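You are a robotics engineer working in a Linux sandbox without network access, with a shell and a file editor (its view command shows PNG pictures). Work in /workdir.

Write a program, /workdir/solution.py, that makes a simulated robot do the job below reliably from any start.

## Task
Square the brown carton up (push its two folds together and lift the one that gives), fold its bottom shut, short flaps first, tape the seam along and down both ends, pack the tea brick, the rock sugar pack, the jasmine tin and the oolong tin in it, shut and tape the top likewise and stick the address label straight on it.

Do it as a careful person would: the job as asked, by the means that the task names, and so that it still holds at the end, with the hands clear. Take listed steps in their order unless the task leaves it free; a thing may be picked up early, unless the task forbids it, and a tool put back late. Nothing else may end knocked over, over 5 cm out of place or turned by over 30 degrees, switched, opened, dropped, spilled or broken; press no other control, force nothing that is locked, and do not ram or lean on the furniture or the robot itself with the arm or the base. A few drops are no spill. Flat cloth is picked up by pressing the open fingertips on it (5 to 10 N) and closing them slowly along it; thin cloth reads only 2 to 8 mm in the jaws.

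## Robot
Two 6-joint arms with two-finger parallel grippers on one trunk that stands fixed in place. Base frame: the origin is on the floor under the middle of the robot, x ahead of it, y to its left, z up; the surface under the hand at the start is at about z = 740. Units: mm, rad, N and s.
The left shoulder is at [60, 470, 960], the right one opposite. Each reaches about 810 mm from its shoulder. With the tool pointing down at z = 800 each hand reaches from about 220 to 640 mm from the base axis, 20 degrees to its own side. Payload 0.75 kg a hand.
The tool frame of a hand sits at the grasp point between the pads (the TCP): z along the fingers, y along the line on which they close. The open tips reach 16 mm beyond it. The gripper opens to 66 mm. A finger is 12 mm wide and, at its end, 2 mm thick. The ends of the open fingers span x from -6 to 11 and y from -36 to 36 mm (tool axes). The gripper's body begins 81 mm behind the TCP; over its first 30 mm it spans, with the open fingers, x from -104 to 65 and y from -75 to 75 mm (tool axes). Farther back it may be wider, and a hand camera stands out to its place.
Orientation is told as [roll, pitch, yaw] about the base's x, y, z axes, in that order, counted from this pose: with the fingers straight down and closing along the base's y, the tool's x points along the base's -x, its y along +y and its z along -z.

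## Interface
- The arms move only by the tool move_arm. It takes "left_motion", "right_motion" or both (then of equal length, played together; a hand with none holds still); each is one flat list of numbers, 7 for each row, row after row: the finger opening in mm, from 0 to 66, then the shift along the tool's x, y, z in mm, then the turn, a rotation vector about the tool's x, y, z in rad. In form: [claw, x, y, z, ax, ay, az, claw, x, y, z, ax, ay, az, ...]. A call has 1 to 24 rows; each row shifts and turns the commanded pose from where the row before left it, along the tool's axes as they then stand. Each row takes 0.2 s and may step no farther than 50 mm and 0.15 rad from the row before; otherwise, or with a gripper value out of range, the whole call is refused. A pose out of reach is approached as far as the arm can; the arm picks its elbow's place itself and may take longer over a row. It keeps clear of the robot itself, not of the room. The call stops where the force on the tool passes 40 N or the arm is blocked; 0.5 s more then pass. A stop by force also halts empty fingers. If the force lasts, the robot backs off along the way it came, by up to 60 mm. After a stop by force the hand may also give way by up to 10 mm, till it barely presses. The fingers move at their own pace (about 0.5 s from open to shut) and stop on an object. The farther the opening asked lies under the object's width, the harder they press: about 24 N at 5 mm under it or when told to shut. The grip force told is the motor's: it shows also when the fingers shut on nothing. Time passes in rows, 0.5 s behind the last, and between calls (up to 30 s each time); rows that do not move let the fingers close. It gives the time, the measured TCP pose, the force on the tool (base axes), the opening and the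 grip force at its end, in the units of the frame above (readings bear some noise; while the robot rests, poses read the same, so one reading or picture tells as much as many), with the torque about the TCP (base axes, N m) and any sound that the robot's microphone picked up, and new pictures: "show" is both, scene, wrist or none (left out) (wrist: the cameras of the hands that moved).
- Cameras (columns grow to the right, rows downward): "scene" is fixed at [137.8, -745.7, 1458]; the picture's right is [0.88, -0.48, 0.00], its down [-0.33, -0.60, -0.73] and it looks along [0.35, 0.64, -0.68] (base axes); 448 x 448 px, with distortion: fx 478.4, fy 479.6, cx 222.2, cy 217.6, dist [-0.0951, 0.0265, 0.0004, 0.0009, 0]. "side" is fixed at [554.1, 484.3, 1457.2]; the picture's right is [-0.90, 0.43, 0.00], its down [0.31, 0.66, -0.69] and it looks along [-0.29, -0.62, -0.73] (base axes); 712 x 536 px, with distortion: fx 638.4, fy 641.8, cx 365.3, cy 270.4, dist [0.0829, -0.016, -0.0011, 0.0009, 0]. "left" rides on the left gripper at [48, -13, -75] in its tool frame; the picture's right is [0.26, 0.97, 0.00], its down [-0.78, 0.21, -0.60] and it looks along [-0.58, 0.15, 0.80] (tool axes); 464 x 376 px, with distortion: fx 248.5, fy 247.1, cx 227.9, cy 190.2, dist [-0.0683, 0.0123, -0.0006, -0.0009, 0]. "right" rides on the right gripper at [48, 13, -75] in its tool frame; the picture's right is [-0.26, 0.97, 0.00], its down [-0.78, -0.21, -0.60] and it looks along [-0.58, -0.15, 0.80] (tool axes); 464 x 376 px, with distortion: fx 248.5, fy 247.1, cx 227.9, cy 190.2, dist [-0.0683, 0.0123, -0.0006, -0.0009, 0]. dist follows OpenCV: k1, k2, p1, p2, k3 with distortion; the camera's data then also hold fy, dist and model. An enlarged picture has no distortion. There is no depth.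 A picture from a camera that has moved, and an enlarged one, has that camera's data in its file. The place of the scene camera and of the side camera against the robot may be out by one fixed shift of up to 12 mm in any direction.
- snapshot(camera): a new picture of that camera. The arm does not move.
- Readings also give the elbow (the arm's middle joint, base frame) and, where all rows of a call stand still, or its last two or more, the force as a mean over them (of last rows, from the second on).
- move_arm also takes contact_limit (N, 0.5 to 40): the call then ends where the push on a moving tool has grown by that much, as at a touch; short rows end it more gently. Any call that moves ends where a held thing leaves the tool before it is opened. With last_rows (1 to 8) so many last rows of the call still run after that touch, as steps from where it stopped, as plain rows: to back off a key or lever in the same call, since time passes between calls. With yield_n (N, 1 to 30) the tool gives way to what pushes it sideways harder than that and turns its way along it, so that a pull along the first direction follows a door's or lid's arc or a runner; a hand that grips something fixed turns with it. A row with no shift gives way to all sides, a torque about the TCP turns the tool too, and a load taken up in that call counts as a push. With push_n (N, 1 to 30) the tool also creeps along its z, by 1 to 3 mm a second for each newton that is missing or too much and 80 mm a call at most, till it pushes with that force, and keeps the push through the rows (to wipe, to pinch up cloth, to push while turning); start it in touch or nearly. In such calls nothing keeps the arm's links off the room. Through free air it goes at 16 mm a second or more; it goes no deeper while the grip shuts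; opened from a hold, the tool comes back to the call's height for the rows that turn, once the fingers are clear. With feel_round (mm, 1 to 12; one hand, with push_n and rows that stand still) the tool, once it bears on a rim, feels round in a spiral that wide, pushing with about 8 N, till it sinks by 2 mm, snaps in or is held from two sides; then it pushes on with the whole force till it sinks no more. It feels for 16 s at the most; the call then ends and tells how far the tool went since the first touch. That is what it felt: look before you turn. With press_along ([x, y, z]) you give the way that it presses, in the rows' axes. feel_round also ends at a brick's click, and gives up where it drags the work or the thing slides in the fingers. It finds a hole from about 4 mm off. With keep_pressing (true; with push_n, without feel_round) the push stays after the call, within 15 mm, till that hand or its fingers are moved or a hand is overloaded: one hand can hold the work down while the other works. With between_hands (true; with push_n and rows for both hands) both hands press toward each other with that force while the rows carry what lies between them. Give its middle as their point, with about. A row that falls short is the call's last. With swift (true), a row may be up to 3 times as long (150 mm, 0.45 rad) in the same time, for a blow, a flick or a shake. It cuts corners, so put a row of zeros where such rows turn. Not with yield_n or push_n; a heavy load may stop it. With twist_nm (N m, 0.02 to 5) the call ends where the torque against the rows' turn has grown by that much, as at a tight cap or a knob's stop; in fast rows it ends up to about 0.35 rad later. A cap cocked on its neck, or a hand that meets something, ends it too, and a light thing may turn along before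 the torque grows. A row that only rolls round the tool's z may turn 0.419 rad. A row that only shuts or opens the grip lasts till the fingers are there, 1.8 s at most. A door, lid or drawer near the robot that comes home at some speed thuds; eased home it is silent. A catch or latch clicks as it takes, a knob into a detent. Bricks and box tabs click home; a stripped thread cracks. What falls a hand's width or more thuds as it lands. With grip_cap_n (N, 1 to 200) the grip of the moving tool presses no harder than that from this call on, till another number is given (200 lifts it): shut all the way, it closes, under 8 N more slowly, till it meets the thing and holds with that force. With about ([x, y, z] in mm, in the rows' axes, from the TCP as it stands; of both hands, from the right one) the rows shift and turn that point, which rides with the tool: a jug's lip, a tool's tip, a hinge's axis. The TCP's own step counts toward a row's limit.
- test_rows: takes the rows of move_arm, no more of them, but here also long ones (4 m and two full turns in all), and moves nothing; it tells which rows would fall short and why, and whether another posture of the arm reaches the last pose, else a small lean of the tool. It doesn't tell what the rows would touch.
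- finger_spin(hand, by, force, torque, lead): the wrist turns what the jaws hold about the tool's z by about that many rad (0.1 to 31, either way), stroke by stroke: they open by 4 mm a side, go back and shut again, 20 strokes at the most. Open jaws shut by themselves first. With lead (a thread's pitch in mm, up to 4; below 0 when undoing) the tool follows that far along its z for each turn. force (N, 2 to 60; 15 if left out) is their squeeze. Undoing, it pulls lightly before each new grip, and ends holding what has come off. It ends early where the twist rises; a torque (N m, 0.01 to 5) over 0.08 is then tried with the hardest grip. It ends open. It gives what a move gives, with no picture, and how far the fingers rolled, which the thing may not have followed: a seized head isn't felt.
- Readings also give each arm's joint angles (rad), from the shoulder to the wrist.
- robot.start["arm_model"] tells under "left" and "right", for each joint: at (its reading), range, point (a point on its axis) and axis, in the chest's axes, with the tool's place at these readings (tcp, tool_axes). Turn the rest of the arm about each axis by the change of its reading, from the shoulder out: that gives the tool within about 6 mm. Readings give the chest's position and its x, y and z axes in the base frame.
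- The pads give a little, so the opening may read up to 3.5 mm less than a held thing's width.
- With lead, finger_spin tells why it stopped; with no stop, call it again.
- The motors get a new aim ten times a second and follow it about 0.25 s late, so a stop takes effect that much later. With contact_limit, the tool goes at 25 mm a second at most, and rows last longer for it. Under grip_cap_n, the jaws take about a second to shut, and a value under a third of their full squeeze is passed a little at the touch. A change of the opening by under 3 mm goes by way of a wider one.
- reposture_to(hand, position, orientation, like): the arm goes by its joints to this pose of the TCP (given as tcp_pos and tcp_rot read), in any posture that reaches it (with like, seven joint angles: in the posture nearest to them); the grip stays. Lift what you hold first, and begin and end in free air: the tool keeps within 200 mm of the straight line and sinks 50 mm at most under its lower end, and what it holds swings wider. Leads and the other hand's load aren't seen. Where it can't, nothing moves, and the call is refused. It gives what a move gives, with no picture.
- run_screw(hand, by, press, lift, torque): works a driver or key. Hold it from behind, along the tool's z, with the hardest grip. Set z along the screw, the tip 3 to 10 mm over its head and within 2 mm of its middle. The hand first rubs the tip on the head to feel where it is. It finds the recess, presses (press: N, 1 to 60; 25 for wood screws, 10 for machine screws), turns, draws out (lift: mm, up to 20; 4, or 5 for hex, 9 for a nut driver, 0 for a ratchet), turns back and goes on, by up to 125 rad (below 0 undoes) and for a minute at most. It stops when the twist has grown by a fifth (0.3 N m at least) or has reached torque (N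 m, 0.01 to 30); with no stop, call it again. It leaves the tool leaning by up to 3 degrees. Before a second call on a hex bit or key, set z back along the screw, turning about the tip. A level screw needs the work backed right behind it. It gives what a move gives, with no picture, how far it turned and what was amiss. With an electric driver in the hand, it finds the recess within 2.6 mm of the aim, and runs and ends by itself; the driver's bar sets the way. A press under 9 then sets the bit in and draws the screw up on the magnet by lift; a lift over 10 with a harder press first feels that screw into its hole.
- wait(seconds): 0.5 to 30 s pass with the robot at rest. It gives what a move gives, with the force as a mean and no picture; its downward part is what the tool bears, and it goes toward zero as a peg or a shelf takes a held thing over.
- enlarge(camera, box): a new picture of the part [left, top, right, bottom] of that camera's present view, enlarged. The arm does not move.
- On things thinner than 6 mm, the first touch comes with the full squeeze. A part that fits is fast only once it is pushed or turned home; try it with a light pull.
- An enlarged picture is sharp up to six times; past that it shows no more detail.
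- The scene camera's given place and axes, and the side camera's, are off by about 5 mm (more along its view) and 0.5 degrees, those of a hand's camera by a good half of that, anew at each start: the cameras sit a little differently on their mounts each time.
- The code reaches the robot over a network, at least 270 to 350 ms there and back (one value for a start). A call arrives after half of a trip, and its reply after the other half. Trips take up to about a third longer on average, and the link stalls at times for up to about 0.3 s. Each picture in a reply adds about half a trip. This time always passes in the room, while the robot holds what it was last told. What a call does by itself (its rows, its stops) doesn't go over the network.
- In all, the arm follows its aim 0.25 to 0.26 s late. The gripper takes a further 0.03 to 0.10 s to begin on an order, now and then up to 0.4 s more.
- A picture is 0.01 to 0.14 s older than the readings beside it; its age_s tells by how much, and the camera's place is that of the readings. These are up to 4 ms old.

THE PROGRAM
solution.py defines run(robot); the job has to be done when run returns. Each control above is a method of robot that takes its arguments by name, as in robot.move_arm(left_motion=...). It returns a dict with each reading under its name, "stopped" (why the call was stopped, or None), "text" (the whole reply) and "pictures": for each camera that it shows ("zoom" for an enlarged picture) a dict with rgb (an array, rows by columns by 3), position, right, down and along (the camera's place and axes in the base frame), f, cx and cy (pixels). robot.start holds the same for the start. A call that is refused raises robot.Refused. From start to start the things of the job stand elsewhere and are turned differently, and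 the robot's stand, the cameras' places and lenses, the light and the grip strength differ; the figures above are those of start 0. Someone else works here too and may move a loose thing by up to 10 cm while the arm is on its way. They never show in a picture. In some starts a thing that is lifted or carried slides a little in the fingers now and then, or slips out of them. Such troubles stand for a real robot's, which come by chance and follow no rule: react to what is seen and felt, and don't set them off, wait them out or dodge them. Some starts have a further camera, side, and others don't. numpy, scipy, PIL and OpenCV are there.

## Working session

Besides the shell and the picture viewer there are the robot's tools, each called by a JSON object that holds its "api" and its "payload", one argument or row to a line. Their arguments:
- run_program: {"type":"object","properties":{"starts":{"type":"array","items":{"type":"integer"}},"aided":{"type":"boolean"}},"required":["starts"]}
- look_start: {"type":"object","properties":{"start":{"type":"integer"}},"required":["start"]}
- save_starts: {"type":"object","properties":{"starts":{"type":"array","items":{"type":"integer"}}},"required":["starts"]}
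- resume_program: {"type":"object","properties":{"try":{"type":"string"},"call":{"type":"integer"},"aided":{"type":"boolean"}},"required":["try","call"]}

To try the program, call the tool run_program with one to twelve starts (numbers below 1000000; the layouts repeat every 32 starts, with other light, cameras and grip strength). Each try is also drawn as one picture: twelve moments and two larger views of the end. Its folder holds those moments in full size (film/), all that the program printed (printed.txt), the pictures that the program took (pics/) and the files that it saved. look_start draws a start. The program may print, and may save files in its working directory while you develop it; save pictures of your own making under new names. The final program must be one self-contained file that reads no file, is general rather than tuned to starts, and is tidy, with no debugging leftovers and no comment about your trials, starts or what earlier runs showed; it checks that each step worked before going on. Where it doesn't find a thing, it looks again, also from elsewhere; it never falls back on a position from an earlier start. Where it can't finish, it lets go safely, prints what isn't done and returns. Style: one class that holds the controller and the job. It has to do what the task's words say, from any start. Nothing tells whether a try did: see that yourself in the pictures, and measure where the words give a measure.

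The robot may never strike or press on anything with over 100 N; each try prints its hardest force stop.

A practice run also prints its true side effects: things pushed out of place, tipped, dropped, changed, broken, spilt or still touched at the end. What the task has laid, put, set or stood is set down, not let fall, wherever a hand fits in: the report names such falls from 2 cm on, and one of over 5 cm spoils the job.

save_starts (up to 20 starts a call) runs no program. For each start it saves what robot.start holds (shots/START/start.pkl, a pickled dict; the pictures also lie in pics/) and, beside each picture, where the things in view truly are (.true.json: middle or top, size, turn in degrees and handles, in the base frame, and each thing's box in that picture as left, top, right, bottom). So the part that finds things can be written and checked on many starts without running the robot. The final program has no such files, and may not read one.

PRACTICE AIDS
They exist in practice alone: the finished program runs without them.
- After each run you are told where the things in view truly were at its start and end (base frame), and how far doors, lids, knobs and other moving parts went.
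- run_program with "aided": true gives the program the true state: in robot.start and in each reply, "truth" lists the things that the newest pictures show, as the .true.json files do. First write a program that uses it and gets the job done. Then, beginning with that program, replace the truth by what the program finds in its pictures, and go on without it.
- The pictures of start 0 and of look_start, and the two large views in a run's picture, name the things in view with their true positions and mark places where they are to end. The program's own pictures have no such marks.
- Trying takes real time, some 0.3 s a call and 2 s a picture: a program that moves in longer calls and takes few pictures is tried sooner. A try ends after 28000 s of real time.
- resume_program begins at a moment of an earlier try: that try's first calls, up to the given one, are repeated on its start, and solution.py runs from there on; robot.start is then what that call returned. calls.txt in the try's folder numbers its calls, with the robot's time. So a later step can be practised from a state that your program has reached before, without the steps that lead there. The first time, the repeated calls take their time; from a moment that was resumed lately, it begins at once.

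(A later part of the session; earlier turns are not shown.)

```bash
cd /workdir; cat src/a_base.py src/b_vision.py
```

```text
"""Makes up a carton, packs it, tapes it and labels it with two arms.

The cameras and the arms are first calibrated against each other on the flat carton. Every later step fits a model of
the thing that it handles to new pictures, acts, and checks the outcome. Lengths are in mm, joint angles in rad and
all other angles in degrees.
"""
from contextlib import suppress
from itertools import product
from types import SimpleNamespace

import cv2
import numpy as np
from scipy.optimize import least_squares
from scipy.sparse.csgraph import dijkstra
from scipy.spatial.distance import cdist
from scipy.spatial.transform import Rotation

X, Y, Z = np.eye(3)
TABLE = 740.0
HANDS = ('left', 'right')
OTHER = {'left': 'right', 'right': 'left'}


class Trouble(Exception):
    """A step did not go as it should."""


# ---------------------------------------------------------------------------------------------------------- geometry

def unit(v):
    return np.asarray(v, float) / np.linalg.norm(v)


def sin(degrees):
    return np.sin(np.radians(degrees))


def cos(degrees):
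    return np.cos(np.radians(degrees))


def heading(degrees):
    return np.array([cos(degrees), sin(degrees), 0.0])


def bearing(v):
    return np.degrees(np.arctan2(v[1], v[0]))


def wrap(angle, period=360.0):
    return (angle + period / 2) % period - period / 2


def rotation(vector):
    return Rotation.from_rotvec(vector).as_matrix()


def rotation_vector(matrix):
    return Rotation.from_matrix(matrix).as_rotvec()


def turn(axis, degrees):
    return rotation(unit(axis) * np.radians(degrees))


def spin(axis, radians):
    """Rotation matrices about the coordinate axis with that index, for an array of angles."""
    i, j = (axis + 1) % 3, (axis + 2) % 3
    m = np.zeros(np.shape(radians) + (3, 3))
    m[..., axis, axis] = 1
    m[..., i, i] = m[..., j, j] = np.cos(radians)
    m[..., j, i] = np.sin(radians)
    m[..., i, j] = -m[..., j, i]
    return m


def frame(z, x):
    """Axes with that z, and an x as near to the given one as can be."""
    z = unit(z)
    x = unit(x - z * np.dot(x, z))
    return np.column_stack([x, np.cross(z, x), z])


def lean(azimuth, tilt, roll=0.0):
    """Tool axes: the fingers point down, tilted toward the azimuth; without a roll they close level."""
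    ahead = heading(azimuth)
    return frame(ahead * sin(tilt) - Z * cos(tilt), -ahead * cos(tilt) - Z * sin(tilt)) @ turn(Z, roll)


def by_tip(point, axes, tip=None):
    """The tool pose that puts a point of the hand (the shut fingertips if none is named) at that place."""
    return point - axes @ (TIP if tip is None else tip), axes


def shifted(pose, by):
    return pose[0] + by, pose[1]


def backed(pose, distance):
    return shifted(pose, -pose[1][:, 2] * distance)


def grid(low, high, counts=(2, 2, 2)):
    lines = [np.linspace(a, b, n) for a, b, n in zip(low, high, counts)]
    return np.stack(np.meshgrid(*lines, indexing='ij'), -1).reshape(-1, len(lines))


def drum(x, y, radius, low, high):
    return np.array([heading(a) * radius + [x, y, z] for a in range(0, 360, 18) for z in (low, high)])


def placed(points, place):
    """Points of a thing that stands on the table at (x, y, yaw)."""
    return points @ spin(2, np.radians(place[2])).T + [place[0], place[1], TABLE]


def swept(points, places):
    """Those points for each of many places."""
    axes = np.swapaxes(spin(2, np.radians(places[:, 2])), 1, 2)
    return points @ axes + np.c_[places[:, :2], np.full(len(places), TABLE)][:, None]


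def block(place, low, high):
    """An obstacle: the box between two corners, given in the axes of a thing at that place."""
    low, high = np.array(low, float), np.array(high, float)
    return placed((low + high) / 2, place), turn(Z, place[2]), (high - low) / 2


def distance_to(box, points):
    centre, axes, half = box
    out = np.abs((points - centre) @ axes) - half
    return np.linalg.norm(np.maximum(out, 0), axis=-1) + np.minimum(out.max(-1), 0)


# ---------------------------------------------------------------------------------------------------------- the arms

SHOULDER = {'left': np.array([60.0, 470.0, 960.0]), 'right': np.array([60.0, -470.0, 960.0])}
MIRROR = {'left': np.array([-1.0, 1, 1, -1, 1, -1]), 'right': np.ones(6)}
UPPER_ARM, FOREARM, HAND_LENGTH, ELBOW_OFFSET = 305.85, 300.0, 199.74, 0.196
JOINT_LOW = np.array([-3.054, -1.815, 0.035, -3.054, -1.833, -3.054])
JOINT_HIGH = np.array([3.054, 1.222, 3.107, 3.054, 2.199, 3.054])
ROBOT_BODY = [block((0, 0, 0), (-200, -650, -300), (168, 650, 93))] + [
    block((60, y, 0), (-75, -75, 90), (75, 75, 240)) for y in (-470, 470)]
JOINT_LEVER = np.array([480.0, 450, 380, 170, 220, 110])        # about how far a joint swings the hand, in mm per rad
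STIFFNESS = np.array([78.0, 240, 170, 80, 150, 14])             # of the joints, in N m per rad
FRICTION = np.radians([[0.28, 0.07, 0.33, 0.19, 0.18, 0.4], [0, 1.1, 0.66, 3.2, 0.3, 0]])   # as lag: plain, and by load
SAG = np.radians([0, 2.03, 1.36, 5.8, 2.2, 0])                  # by load
WIDE, START_SAG = 66.0, 9.5
TIP_EDGE = np.array([8.0, 0, 16])                               # of the fingertips, on the camera's side
FLAT_PLACE = np.array([390.0, -250, -84])
WORK_PLACES = [((400, -170, 110), (370, -250), (430, -150)),    # for the bottom and the top: the best, and its bounds
               ((400, -205, 110), (390, -225), (420, -175))]
DOWN, TIP = np.diag([-1.0, 1, -1]), np.array([2.5, 0, 16])
EMPTY = SimpleNamespace(name=None, points=np.zeros((0, 3)), tip=TIP, middle=TIP, weight=0.0)    # a hand's load
HELD_LABEL = SimpleNamespace(**{**vars(EMPTY), 'points': grid((-70, -45, 16), (70, 45, 110))})
PARKED = {'left': np.array([0.72, -0.11, 1.63, 0.33, 1.12, -1.22]),
          'right': np.array([-0.17, -0.59, 2.1, 0.54, 1.53, -1.25])}
CROSSING = np.array([-0.3, 0.3, 1.6, 0, 0.45, 0])               # a posture in which the wrist can bend over
HAND_CAMERA = {hand: (np.array([48.0, 13 * side, -75]), np.array([-0.29, -0.08 * side, 0.95]))
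               for hand, side in (('left', -1), ('right', 1))}  # its place, and a ray that passes ahead of the fingers
ARM_SPREAD = np.r_[np.radians([1, 0.6, 0.5, 3, 3, 3]), [10] * 3, [3] * 3, np.radians([0.4] * 3)]
FIXED_SPREAD = np.r_[np.zeros(9), [9] * 3, np.radians([0.6] * 3)]


def forward(hand, joints):
    """TCP, tool axes, elbow and wrist, for one set of joint angles or an array of them."""
    q = np.moveaxis(joints * MIRROR[hand], -1, 0)
    waist = spin(2, q[0])
    elbow = SHOULDER[hand] + (waist @ spin(1, q[1] + ELBOW_OFFSET))[..., 2] * UPPER_ARM
    forearm = waist @ spin(1, q[1] + q[2])
    wrist = elbow + forearm[..., 2] * FOREARM
    axes = forearm @ spin(2, q[3]) @ spin(1, q[4]) @ spin(2, q[5])
    return wrist + axes[..., 2] * HAND_LENGTH, axes, elbow, wrist


def inverse(hand, position, axes, flipped=False):
    """Joint angles for tool poses, with the elbow up, and how much reach is left."""
    to_wrist = position - axes[..., 2] * HAND_LENGTH - SHOULDER[hand]
    span = np.linalg.norm(to_wrist, axis=-1)
    d = np.minimum(span, UPPER_ARM + FOREARM - 0.05)
    slope = np.arccos(to_wrist[..., 2] / span)
    waist = np.arctan2(to_wrist[..., 1], to_wrist[..., 0])
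    shoulder = slope - np.arccos((UPPER_ARM ** 2 + d * d - FOREARM ** 2) / (2 * UPPER_ARM * d)) - ELBOW_OFFSET
    pitch = slope + np.arccos((FOREARM ** 2 + d * d - UPPER_ARM ** 2) / (2 * FOREARM * d))
    m = np.swapaxes(spin(2, waist) @ spin(1, pitch), -1, -2) @ axes
    s = -1 if flipped else 1
    wrist = (np.arctan2(s * m[..., 1, 2], s * m[..., 0, 2]), s * np.arccos(np.clip(m[..., 2, 2], -1, 1)),
             np.arctan2(s * m[..., 2, 1], -s * m[..., 2, 0]))
    return np.stack([waist, shoulder, pitch - shoulder, *wrist], -1) * MIRROR[hand], UPPER_ARM + FOREARM - span


def hand_points(gap):
    """Points on the fingers, the slide, the two cameras and the motor, in tool axes."""
    fingers = [grid((-3 - 24 * t, gap / 2, 16 - 62 * t), (8 + 11 * t, gap / 2 + 2 + 24 * t, 16 - 62 * t), (2, 2, 1))
               * [1, side, 1] for t in (0, 0.3, 0.65, 1) for side in (-1, 1)]
    return np.vstack(fingers + [grid((-20, -75, -98), (20, 75, -72), (2, 5, 2)),
                                grid((-108, -21, -133), (-65, 21, -93)),
                                grid((62, -24, -92), (62, 24, -72), (1, 2, 2)),
                                grid((-40, -25, -165), (20, 25, -125))])


def arm_spheres(hand, joints, points):
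    """Centres and radii that stand for an arm with those points on its tool."""
    tcp, axes, elbow, wrist = forward(hand, joints)
    links = [wrist + axes[..., 2] * 35] + [wrist + (elbow - wrist) * t for t in (0, 0.2, 0.4, 0.6, 0.8, 1)]
    centres = np.concatenate([tcp[..., None, :] + points @ np.swapaxes(axes, -1, -2), np.stack(links, -2)], -2)
    return centres, np.r_[np.zeros(len(points)), np.full(len(links), 36.0)]


def to_limits(joints):
    return np.minimum(joints - JOINT_LOW, JOINT_HIGH - joints).min(-1)


def joint_room(joints):
    """How far the joints are from their limits and the wrist from standing straight."""
    return np.minimum(to_limits(joints) - 0.04, np.abs(joints[..., 4]) - 0.22)


def gravity_load(hand, joints):
    """A measure of the torque that each joint bears from the arm's own weight."""
    tcp, _, elbow, wrist = forward(hand, joints + np.vstack([np.zeros(6), np.eye(6) * 1e-4]))
    height = (0.5 * tcp + 0.7 * wrist + 0.3 * elbow)[:, 2]
    return (height[1:] - height[0]) * 10


def rows_needed(hand, begin, end):
    positions, axes = forward(hand, np.linspace(begin, end, 13))[:2]
    shifts = np.linalg.norm(np.diff(positions, axis=0), axis=1)
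    turns = np.linalg.norm(rotation_vector(np.swapaxes(axes[:-1], 1, 2) @ axes[1:]), axis=1)
    return int(12 * max(shifts.max() / 46, turns.max() / 0.14)) + 1


def spread_out(candidates, count):
    """That many postures that differ as much as can be, in an order with short ways between them."""
    chosen = [np.median(candidates, 0)]
    for _ in range(count):
        chosen.append(candidates[cdist(candidates * JOINT_LEVER, chosen * JOINT_LEVER).min(1).argmax()])
    return sorted(chosen[1:], key=lambda joints: joints[5])


# -------------------------------------------------------------------------------------------- shapes of the things
# A shape is a list of convex parts, each given by its corners.

HALF_LONG, HALF_WIDE, FLAP, BOARD = 111.5, 81.5, 80.0, 3.0      # the carton: to the middle of its walls; its card
HINGE_SHORT, HINGE_LONG = 47.0, 50.5                            # from the middle of the walls to the flaps' hinges
GOODS = {'tea brick': (85, 52, 26), 'rock sugar pack': (75, 50, 36),
         'jasmine tin': (54, 54, 40), 'oolong tin': (54, 54, 40)}
SLOTS = {'tea brick': (37, -25, -41, 27), 'rock sugar pack': (-41, 28, 139, 30),    # in the carton: x, y, yaw, and the
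         'jasmine tin': (-68, -35, -137, 38), 'oolong tin': (68, 35, 43, 38)}       # tilt at which the hand fits in
LABEL_HEIGHT, LABEL_SPOT, BOARD_LEAN = 75.0, np.array([0.0, -38, 0]), 28.0
GUN_GRIP, GUN_NOSE, ON_GUN, ROLLER = np.array([55.0, 0, 25]), np.array([247.0, -33.5, 0]), np.diag([1.0, -1, -1]), 12.0
GUN_STAND = np.array([490.0, -575, TABLE])                      # where the gun's nose is when it is lifted


def flat_shape():
    """The flat carton; x runs from the fold that stays to the one that gives."""
    parts = []
    for x, z, half, hinge, slope in ((-80, 1.5, 110, HINGE_LONG, 0), (110, 4.75, 80, HINGE_SHORT, -2),
                                     (-110, 8, 80, HINGE_SHORT, -2), (80, 11, 110, HINGE_LONG, 0)):
        panels = [grid((-half, -hinge, -1.5), (half, hinge, 1.5))]
        panels += [grid((3.7 - half, side * hinge, -1.5), (half - 3.7, side * (hinge + FLAP), 1.5)) for side in (-1, 1)]
        parts += [panel @ turn(Y, slope).T + [x, 0, z] for panel in panels]
    return parts


def tube_shape(upper, lower, shear=0.0):
    """The squared carton about the middle of its walls, with x along its length and z up its walls.

    The flaps' angles run from 0 (open) to 90 (shut), in the order +x, -x, +y, -y.
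    """
    parts = []
    for k, (out, reach, half, hinge) in enumerate(((X, HALF_LONG, 80, HINGE_SHORT), (-X, HALF_LONG, 80, HINGE_SHORT),
                                                   (Y, HALF_WIDE, 110, HINGE_LONG), (-Y, HALF_WIDE, 110, HINGE_LONG))):
        along = np.cross(Z, out)
        parts.append(grid((-1.5, -half, -hinge), (1.5, half, hinge)) @ [out, along, Z] + out * reach)
        for up, angle in ((Z, upper[k]), (-Z, lower[k])):
            axes = [out * cos(angle) + up * sin(angle), along, up * cos(angle) - out * sin(angle)]
            parts.append(grid((-1.5, 3.7 - half, 0), (1.5, half - 3.7, FLAP)) @ axes + out * reach + up * hinge)
    return [part @ [X, X * sin(shear) + Y * cos(shear), Z] for part in parts]


def ring(half_x, half_y, z):
    return np.array([p for p in grid((-1, -1, 0), (1, 1, 0), (5, 5, 1)) if abs(p).max() == 1]) * (half_x, half_y, 0) + Z * z


def is_round(name):
    return GOODS[name][0] == GOODS[name][1]


def goods_model(name):
    length, width, height = GOODS[name]
    low, high = (-length / 2, -width / 2, 0), (length / 2, width / 2, height)
    tin = is_round(name)
    points = (drum(0, 0, 19, height * 0.6, height)[::3] if tin else
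              grid((9 - length / 2, 9 - width / 2, height), (length / 2 - 9, width / 2 - 9, height), (4, 3, 1)))
    return SimpleNamespace(parts=[drum(0, 0, width / 2, 0, height) if tin else grid(low, high)], boxes=[(low, high)],
                           colour=name, points=points, around=None, yaws=[0] if tin else range(0, 180, 20),
                           inside='coloured', outside=('table', 'dark'), tip=np.zeros(3), middle=Z * height / 2,
                           weight=length * width * height * (4e-6 if tin else 9e-6))


def alike(name, place):
    """The places in which one of the goods looks as it does in this one."""
    return place + Z * np.arange(0, 360, 20 if is_round(name) else 180)[:, None]


def gripping(name, place, tilt, roll=0):
    """Tool poses for one of the goods at that place: coming up to it, on it, and lifting it."""
    pose = placed(Z * (GOODS[name][2] - 4), place), lean(place[2], tilt, roll)
    return [backed(pose, 70), backed(pose, 38), pose, shifted(pose, Z * 32), shifted(pose, Z * 65)]


def hanging_label(tip):
    """The label as it droops toward -x from fingertips at that point."""
    steps = [(-25 * cos(pitch), 0, -25 * sin(pitch)) for pitch in (17, 30, 36, 37)]
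    joints = np.cumsum([tip - np.array(steps[0]) / 2] + steps, 0)
    return [np.vstack([joints[k:k + 2] + Y * side for side in (-35, 35)]) for k in range(4)]


def gun_axes(angle):
    """The hanging tape gun in the carton's axes; its nose points down at 180 and toward -x at 90."""
    return np.column_stack([Z * cos(angle) - X * sin(angle), Z * sin(angle) + X * cos(angle), Y])


def board_face(up, across):
    return [[u * sin(BOARD_LEAN), a, u * cos(BOARD_LEAN)] for u in up for a in across]


# What the things look like. The gun's x runs from the middle of its handle to its nose, the label's from its free
# end to the feeder, and the instruction board's from the middle of its foot to its back.
MODELS = {
    'tape gun': SimpleNamespace(
        parts=[drum(130, 26, 54, 5, 53), grid((-60, -10, 15), (70, 10, 43))],
        boxes=[((-60, -11, 0), (76, 11, 44)), ((76, -30, 0), (186, 81, 58)), ((186, -46, 0), (248, 0, 56))],
        colour='red', points=np.vstack([grid((-50, 0, 38), (60, 0, 38), (8, 1, 1)), drum(130, 26, 25, 53, 53)[::5]]),
        around=None, yaws=range(0, 360, 15), inside='coloured', outside=('table',),
        tip=np.array([235.0, -33.5, 29]), middle=np.array([115.0, 10, 26]), weight=4.0),
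    'board': SimpleNamespace(
        parts=[np.array(board_face((0, 297), (-210, 210)))],
        boxes=[((k * 35 - 3, -215, 0), (170, 215, k * 66 + 66)) for k in range(4)],
        colour='white', points=np.array(board_face((14, 100, 190), (-195, -100, 0, 100, 195))),
        around=np.array(board_face([12], (-232, 232)) + [[-20, y, 0] for y in (-180, -60, 60, 180)]),
        yaws=range(-45, 50, 9), inside='white', outside=('table',)),
    'label': SimpleNamespace(
        parts=[grid((-50, -35, LABEL_HEIGHT), (50, 35, LABEL_HEIGHT + 0.2))],
        boxes=[((-28, -60, 0), (93, 60, 76)), ((-50, -35, 68), (0, 35, 76))],
        colour='white', points=ring(43, 28, LABEL_HEIGHT), around=ring(63, 48, LABEL_HEIGHT), yaws=range(-90, 90, 15),
        inside='white', outside=('table', 'dark')),
    **{name: goods_model(name) for name in GOODS}}
REGIONS = {'tape gun': ((200, -760), (600, -300)), 'board': ((520, -600), (840, 100)), 'goods': ((200, -400), (720, 440))}


# ------------------------------------------------------------------------------------------------------------ pictures

PLAIN_TINT = (-0.2, 0.0, 90.0)


def chroma(rgb):
    """Warmth, greenness and brightness of each pixel."""
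    r, g, b = np.moveaxis(np.log(cv2.GaussianBlur(rgb, (0, 0), 0.8).astype(np.float32) + 2), -1, 0)
    return r - b, g - (r + b) / 2, np.exp((r + g + b) / 3)


def project(view, points, pose=None):
    position, axes = pose or view.pose
    local = (points - position) @ axes
    depth = np.maximum(local[..., 2], 5)
    x, y = local[..., 0] / depth, local[..., 1] / depth
    k1, k2, p1, p2 = view.distortion[:4]
    r2 = np.minimum(x * x + y * y, 2.5)
    radial = 1 + k1 * r2 + k2 * r2 * r2
    bent = x * radial + 2 * p1 * x * y + p2 * (r2 + 2 * x * x), y * radial + p1 * (r2 + 2 * y * y) + 2 * p2 * x * y
    return np.stack(bent, -1) * view.focal + view.centre


def sample(image, pixels):
    """The image's values at those pixels; zero outside of it."""
    flat = pixels.reshape(-1, 2).astype(np.float32)
    padded = np.pad(flat, ((0, -len(flat) % 1024), (0, 0))).reshape(-1, 1024, 2)
    values = cv2.remap(image.astype(np.float32, copy=False), padded, None, cv2.INTER_LINEAR)
    return values.reshape(-1, *image.shape[2:])[:len(flat)].reshape(pixels.shape[:-1] + image.shape[2:])


def make_view(picture):
    distortion = picture.get('dist')
    axes = np.column_stack([picture['right'], picture['down'], picture['along']])
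    told = np.array(picture['position'], float), Rotation.from_matrix(axes).as_matrix()
    return SimpleNamespace(rgb=picture['rgb'], told=told, pose=told, size=np.array(picture['rgb'].shape[1::-1]),
                           distortion=np.zeros(4) if distortion is None else distortion,
                           focal=np.array([picture['f'], picture.get('fy') or picture['f']]),
                           centre=np.array([picture['cx'], picture['cy']]) - 0.5)


def table_tint(view):
    """The table's chroma in this picture: that of the coolest part of what lies where the table is."""
    pixels = project(view, grid((290, -700, TABLE), (600, 400, TABLE), (40, 90, 1)))
    values = sample(np.dstack(chroma(view.rgb)), pixels[((pixels > 0) & (pixels < view.size - 1)).all(1)])
    if len(values) < 200:
        return None
    values = values[values[:, 2] >= np.percentile(values[:, 2], 40)]
    return np.median(values[values[:, 0] <= np.percentile(values[:, 0], 35)], 0)


def colour_masks(rgb, tint):
    """Each pixel's warmth, and which pixels may belong to what, judged by their colour against the table's."""
    warm, green, light = chroma(rgb)
    warm, green, light = warm - tint[0], green - tint[1], light / tint[2]
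    table = (warm < 0.1) & (np.abs(green) < 0.09) & (light > 0.3)
    grey = (np.abs(warm - 0.25) < 0.17) & (np.abs(green) < 0.09)
    pink = (warm > 0.3) & (green < -0.11)
    return warm, {'table': table,
                  'coloured': ~table & ~grey & (light > 0.15),
                  'dark': grey & (light < 0.8),
                  'white': grey & (light > 1.1),
                  'card': (warm > 0.62) & (warm < 1.12) & (np.abs(green - 0.06) < 0.09) & (light > 0.25),
                  'red': (warm > 0.7) & (green < -0.2),
                  'pink': pink,
                  'not pink': ~pink,
                  'tea brick': (warm > 0.44) & (warm < 0.7) & (np.abs(green - 0.04) < 0.07) & (light > 0.95),
                  'rock sugar pack': (warm > 1.15) & (green > -0.12),
                  'jasmine tin': (green > 0.2) & (warm < 0.65),
                  'oolong tin': (green < -0.15) & (warm < 0.85)}


def outline(view, parts):
    """Points on a shape's silhouette, as weights of its corners, with their pixels and outward normals."""
    corners = np.vstack(parts)
    local = (corners - view.pose[0]) @ view.pose[1]
    if local[:, 2].min() < 15:
        return np.zeros((0, len(corners))), np.zeros((0, 2)), np.zeros((0, 2))
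    plain = (local[:, :2] / local[:, 2:] * view.focal).astype(np.float32)
    covered = np.zeros(view.size[::-1], np.uint8)
    weights, pixels, normals, first = [], [], [], 0
    for part in parts:
        hull = first + cv2.convexHull(plain[first:first + len(part)], returnPoints=False).ravel()
        ahead = np.roll(hull, -1)
        lengths = np.linalg.norm(plain[ahead] - plain[hull], axis=1)
        counts = np.clip(lengths / 5, 1, 40).astype(int)
        side = np.repeat(np.arange(len(hull)), counts)
        t = np.concatenate([(np.arange(n) + 0.5) / n for n in counts])[:, None]
        begin, end = np.eye(len(corners))[hull[side]], np.eye(len(corners))[ahead[side]]
        mix = begin * (1 - t) + end * t
        here = project(view, mix @ corners)
        tangent = project(view, (mix + 0.01 * (end - begin)) @ corners) - here
        rim = np.clip(np.vstack([here, project(view, part)]), -3000, 3000)
        cv2.fillConvexPoly(covered, cv2.convexHull((rim * 8).astype(np.int32)), 1, shift=3)
        keep = lengths[side] > (3 if len(part) > 8 else 9)
        weights.append(mix[keep])
        pixels.append(here[keep])
        normals.append((tangent[:, ::-1] * [1, -1] / (np.linalg.norm(tangent, axis=1)[:, None] + 1e-9))[keep])
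        first += len(part)
    weights, pixels, normals = np.vstack(weights), np.vstack(pixels), np.vstack(normals)
    if not len(pixels):
        return weights, pixels, normals
    free = ((pixels > 3) & (pixels < view.size - 4)).all(1)
    for step in (1.8, 5):
        free &= sample(covered, pixels + normals * step) < 0.3
    return weights[free], pixels[free], normals[free]


def find_edges(view, pixels, normals, reach, inside, outside):
    """Seeks along each normal for a step from the inside colour to an outside one: where found, and at what pixel."""
    if not len(pixels):
        return np.zeros(0, bool), pixels
    steps = np.arange(-2 * int(reach) - 11, 2 * int(reach) + 12) / 2
    line = pixels[:, None] + normals[:, None] * steps[:, None]
    colour = sample(view.rgb, line)
    within, beyond = sample(view.masks[inside], line), sample(sum(view.masks[name] for name in outside), line)
    middle = np.arange(11, len(steps) - 11)

    def mean(values, low, high):
        return np.mean([values[:, middle + k] for k in range(low, high)], 0)

    contrast = mean(colour, -3, 0) - mean(colour, 1, 4)
    axis = np.array([1, 0, -1]) if inside == 'card' else None
    strength = np.linalg.norm(contrast, axis=2) if axis is None else contrast @ axis
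    strength *= (mean(within, -9, -2) > 0.6) & (mean(beyond, 4, 11) > 0.55)
    best = (strength * (1 - 0.3 * (steps[middle] / (reach + 1)) ** 2)).argmax(1)
    rows = np.arange(len(pixels))
    near = middle[best][:, None] + np.arange(-4, 5)
    slope = colour[rows[:, None], near - 1] - colour[rows[:, None], near + 1]
    weight = np.maximum((slope * (contrast[rows, best][:, None] if axis is None else axis)).sum(2), 0) ** 2 + 1e-9
    return strength[rows, best] > 4, pixels + normals * ((weight * steps[near]).sum(1) / weight.sum(1))[:, None]


def match(view, parts, reach, inside='card', outside=('table',)):
    """The edges in a picture that answer a shape's silhouette, sought that many mm to either side."""
    weights, pixels, normals = outline(view, parts)
    scale = view.focal[0] / np.linalg.norm(np.vstack(parts).mean(0) - view.pose[0])
    found, edges = find_edges(view, pixels, normals, np.clip(reach * scale, 2, 30), inside, outside)
    return SimpleNamespace(view=view, weights=weights[found], edges=edges[found], normals=normals[found], scale=scale,
                           sought=len(pixels))


def misses(edges, corners, pose=None):
    """By how many mm the silhouette misses each edge."""
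    return ((project(edges.view, edges.weights @ corners, pose) - edges.edges) * edges.normals).sum(1) / edges.scale


def fit(views, shape, guess, spread, reaches=(14, 7, 3), **colours):
    """Fits the numbers of a shape to its silhouettes: the numbers, and the share of the outline that agrees."""
    guess, spread = np.array(guess, float), np.array(spread, float)
    change = np.zeros(len(guess))
    for reach in reaches:
        parts = shape(guess + change * spread)
        matches = [match(view, parts, reach, **colours) for view in views]

        def errors(c):
            corners = np.vstack(shape(guess + c * spread))
            return np.concatenate([misses(edges, corners) for edges in matches] + [c])

        result = least_squares(errors, change, loss='cauchy', f_scale=max(1.2, reach / 4), max_nfev=12)
        change = result.x
    agreeing = (np.abs(result.fun[:-len(guess)]) < 2.5).sum()
    return guess + change * spread, agreeing / max(1, sum(edges.sought for edges in matches))


def search(views, colour, points, places, around=None):
    """Of the places (x, y, yaw), the one where a thing's points show its colour best, and how well (up to 1).

    A point that shows the table counts against a place, and so does the colour at the points around the thing.
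    """
    points, around = swept(points, places), None if around is None else swept(around, places)
    scores, seen = np.zeros(len(places)), np.full(len(places), 0.5)
    for view in views:
        own = cv2.blur(view.masks[colour].astype(np.float32), (3, 3))
        middles = project(view, points.mean(1))
        here = ((middles > 0) & (middles < view.size)).all(1)
        if here.any():
            seen += here
            scores[here] += sample(own - view.masks['table'], project(view, points[here])).mean(1)
            if around is not None:
                scores[here] -= sample(own, project(view, around[here])).mean(1)
    best = (scores / np.sqrt(seen)).argmax()
    return places[best], scores[best] / seen[best]


def places_near(place, distance, angle, counts):
    return grid((-distance, -distance, -angle), (distance, distance, angle), counts) + place[:3]


def nudged(pose, change):
    return pose[0] + pose[1] @ change[:3], pose[1] @ rotation(change[3:])


def sight(view, parts):
    """Corrects the pose of a picture's camera, which may be several degrees out, by a carton at a known place."""
    corners, start = np.vstack(parts), view.pose
    weights, pixels, normals = (a[::2] for a in outline(view, parts))
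    if len(pixels) < 20:
        return
    contrast = cv2.blur(view.masks['card'].astype(np.float32) - view.masks['table'], (5, 5))
    shifts, middle, best = grid((-60, -60), (60, 60), (31, 31))[:, None], pixels.mean(0), -np.inf
    for angle in np.radians(np.arange(-9, 10, 3)):
        tried = (pixels - middle) @ spin(2, angle)[:2, :2] + middle + shifts
        score = (sample(contrast, tried - normals * 6) - sample(contrast, tried + normals * 6)).mean(1)
        if score.max() > best:
            best, found = score.max(), tried[score.argmax()]
    edges = SimpleNamespace(view=view, weights=weights, edges=found, normals=normals, scale=1.0)
    change = np.zeros(6)
    for reach, slack in ((18, 1), (9, 10), (5, 15), (3, 15)):
        spread = np.array([slack] * 3 + [0.1] * 3)
        change = spread * least_squares(lambda c: np.r_[misses(edges, corners, nudged(start, c * spread)), c],
                                        change / spread, loss='soft_l1', max_nfev=10).x
        view.pose = nudged(start, change)
        edges = match(view, parts, reach)


def find_flat(views, near=None):
    """The flat carton's place. Its two ends are told apart by the slots between the flaps of its upper layer."""
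    points = grid((-175, -115, 8), (175, 115, 8), (9, 7, 1))
    around = np.array([p for p in grid((-212, -152, 0), (212, 152, 0), (11, 9, 1)) if max(abs(p[:2]) - (200, 140)) > 0])
    places = grid((280, -480, -180), (560, -40, -6), (15, 23, 30)) if near is None else places_near(near, 110, 40, [12] * 3)
    place, score = search(views, 'card', points, places, around)
    place, agreeing = fit(views, lambda v: [placed(part, v) for part in flat_shape()], place, (20, 20, 6), (20, 9, 4))
    if score < 0.15 or agreeing < 0.1:
        raise Trouble('the flat carton is not in view')
    if near is not None:
        return place
    half = grid((-42, 60, 11), (-18, 120, 11), (17, 12, 1)).reshape(17, 12, 3)
    lines, darkness = np.stack([half, half * (1, -1, 1)], 1), []
    for turned in (0, 180):
        light = [sample(view.rgb[..., 0], project(view, placed(lines, place + (0, 0, turned)))) for view in views]
        light = np.median(light, -1) + 5
        darkness.append((1 - light.min(1) / np.median(light, 1)).sum())
    return place + (0, 0, 180 * np.argmax(darkness))


def find(views, name, places):
    """Seeks a thing at those places and fits its outline there: its place, or None if it does not show."""
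    model = MODELS[name]
    place = search(views, model.colour, model.points, places, model.around)[0]
    finer = places_near(place, 12, 12, (7, 7, 7 if len(model.yaws) > 1 else 1))
    place, score = search(views, model.colour, model.points, finer, model.around)
    place, agreeing = fit(views, lambda v: [placed(part, v) for part in model.parts], place, (8, 8, 8), (8, 4, 2.5),
                          inside=model.inside, outside=model.outside)
    return place if score > 0.2 and agreeing > 0.1 else None
```

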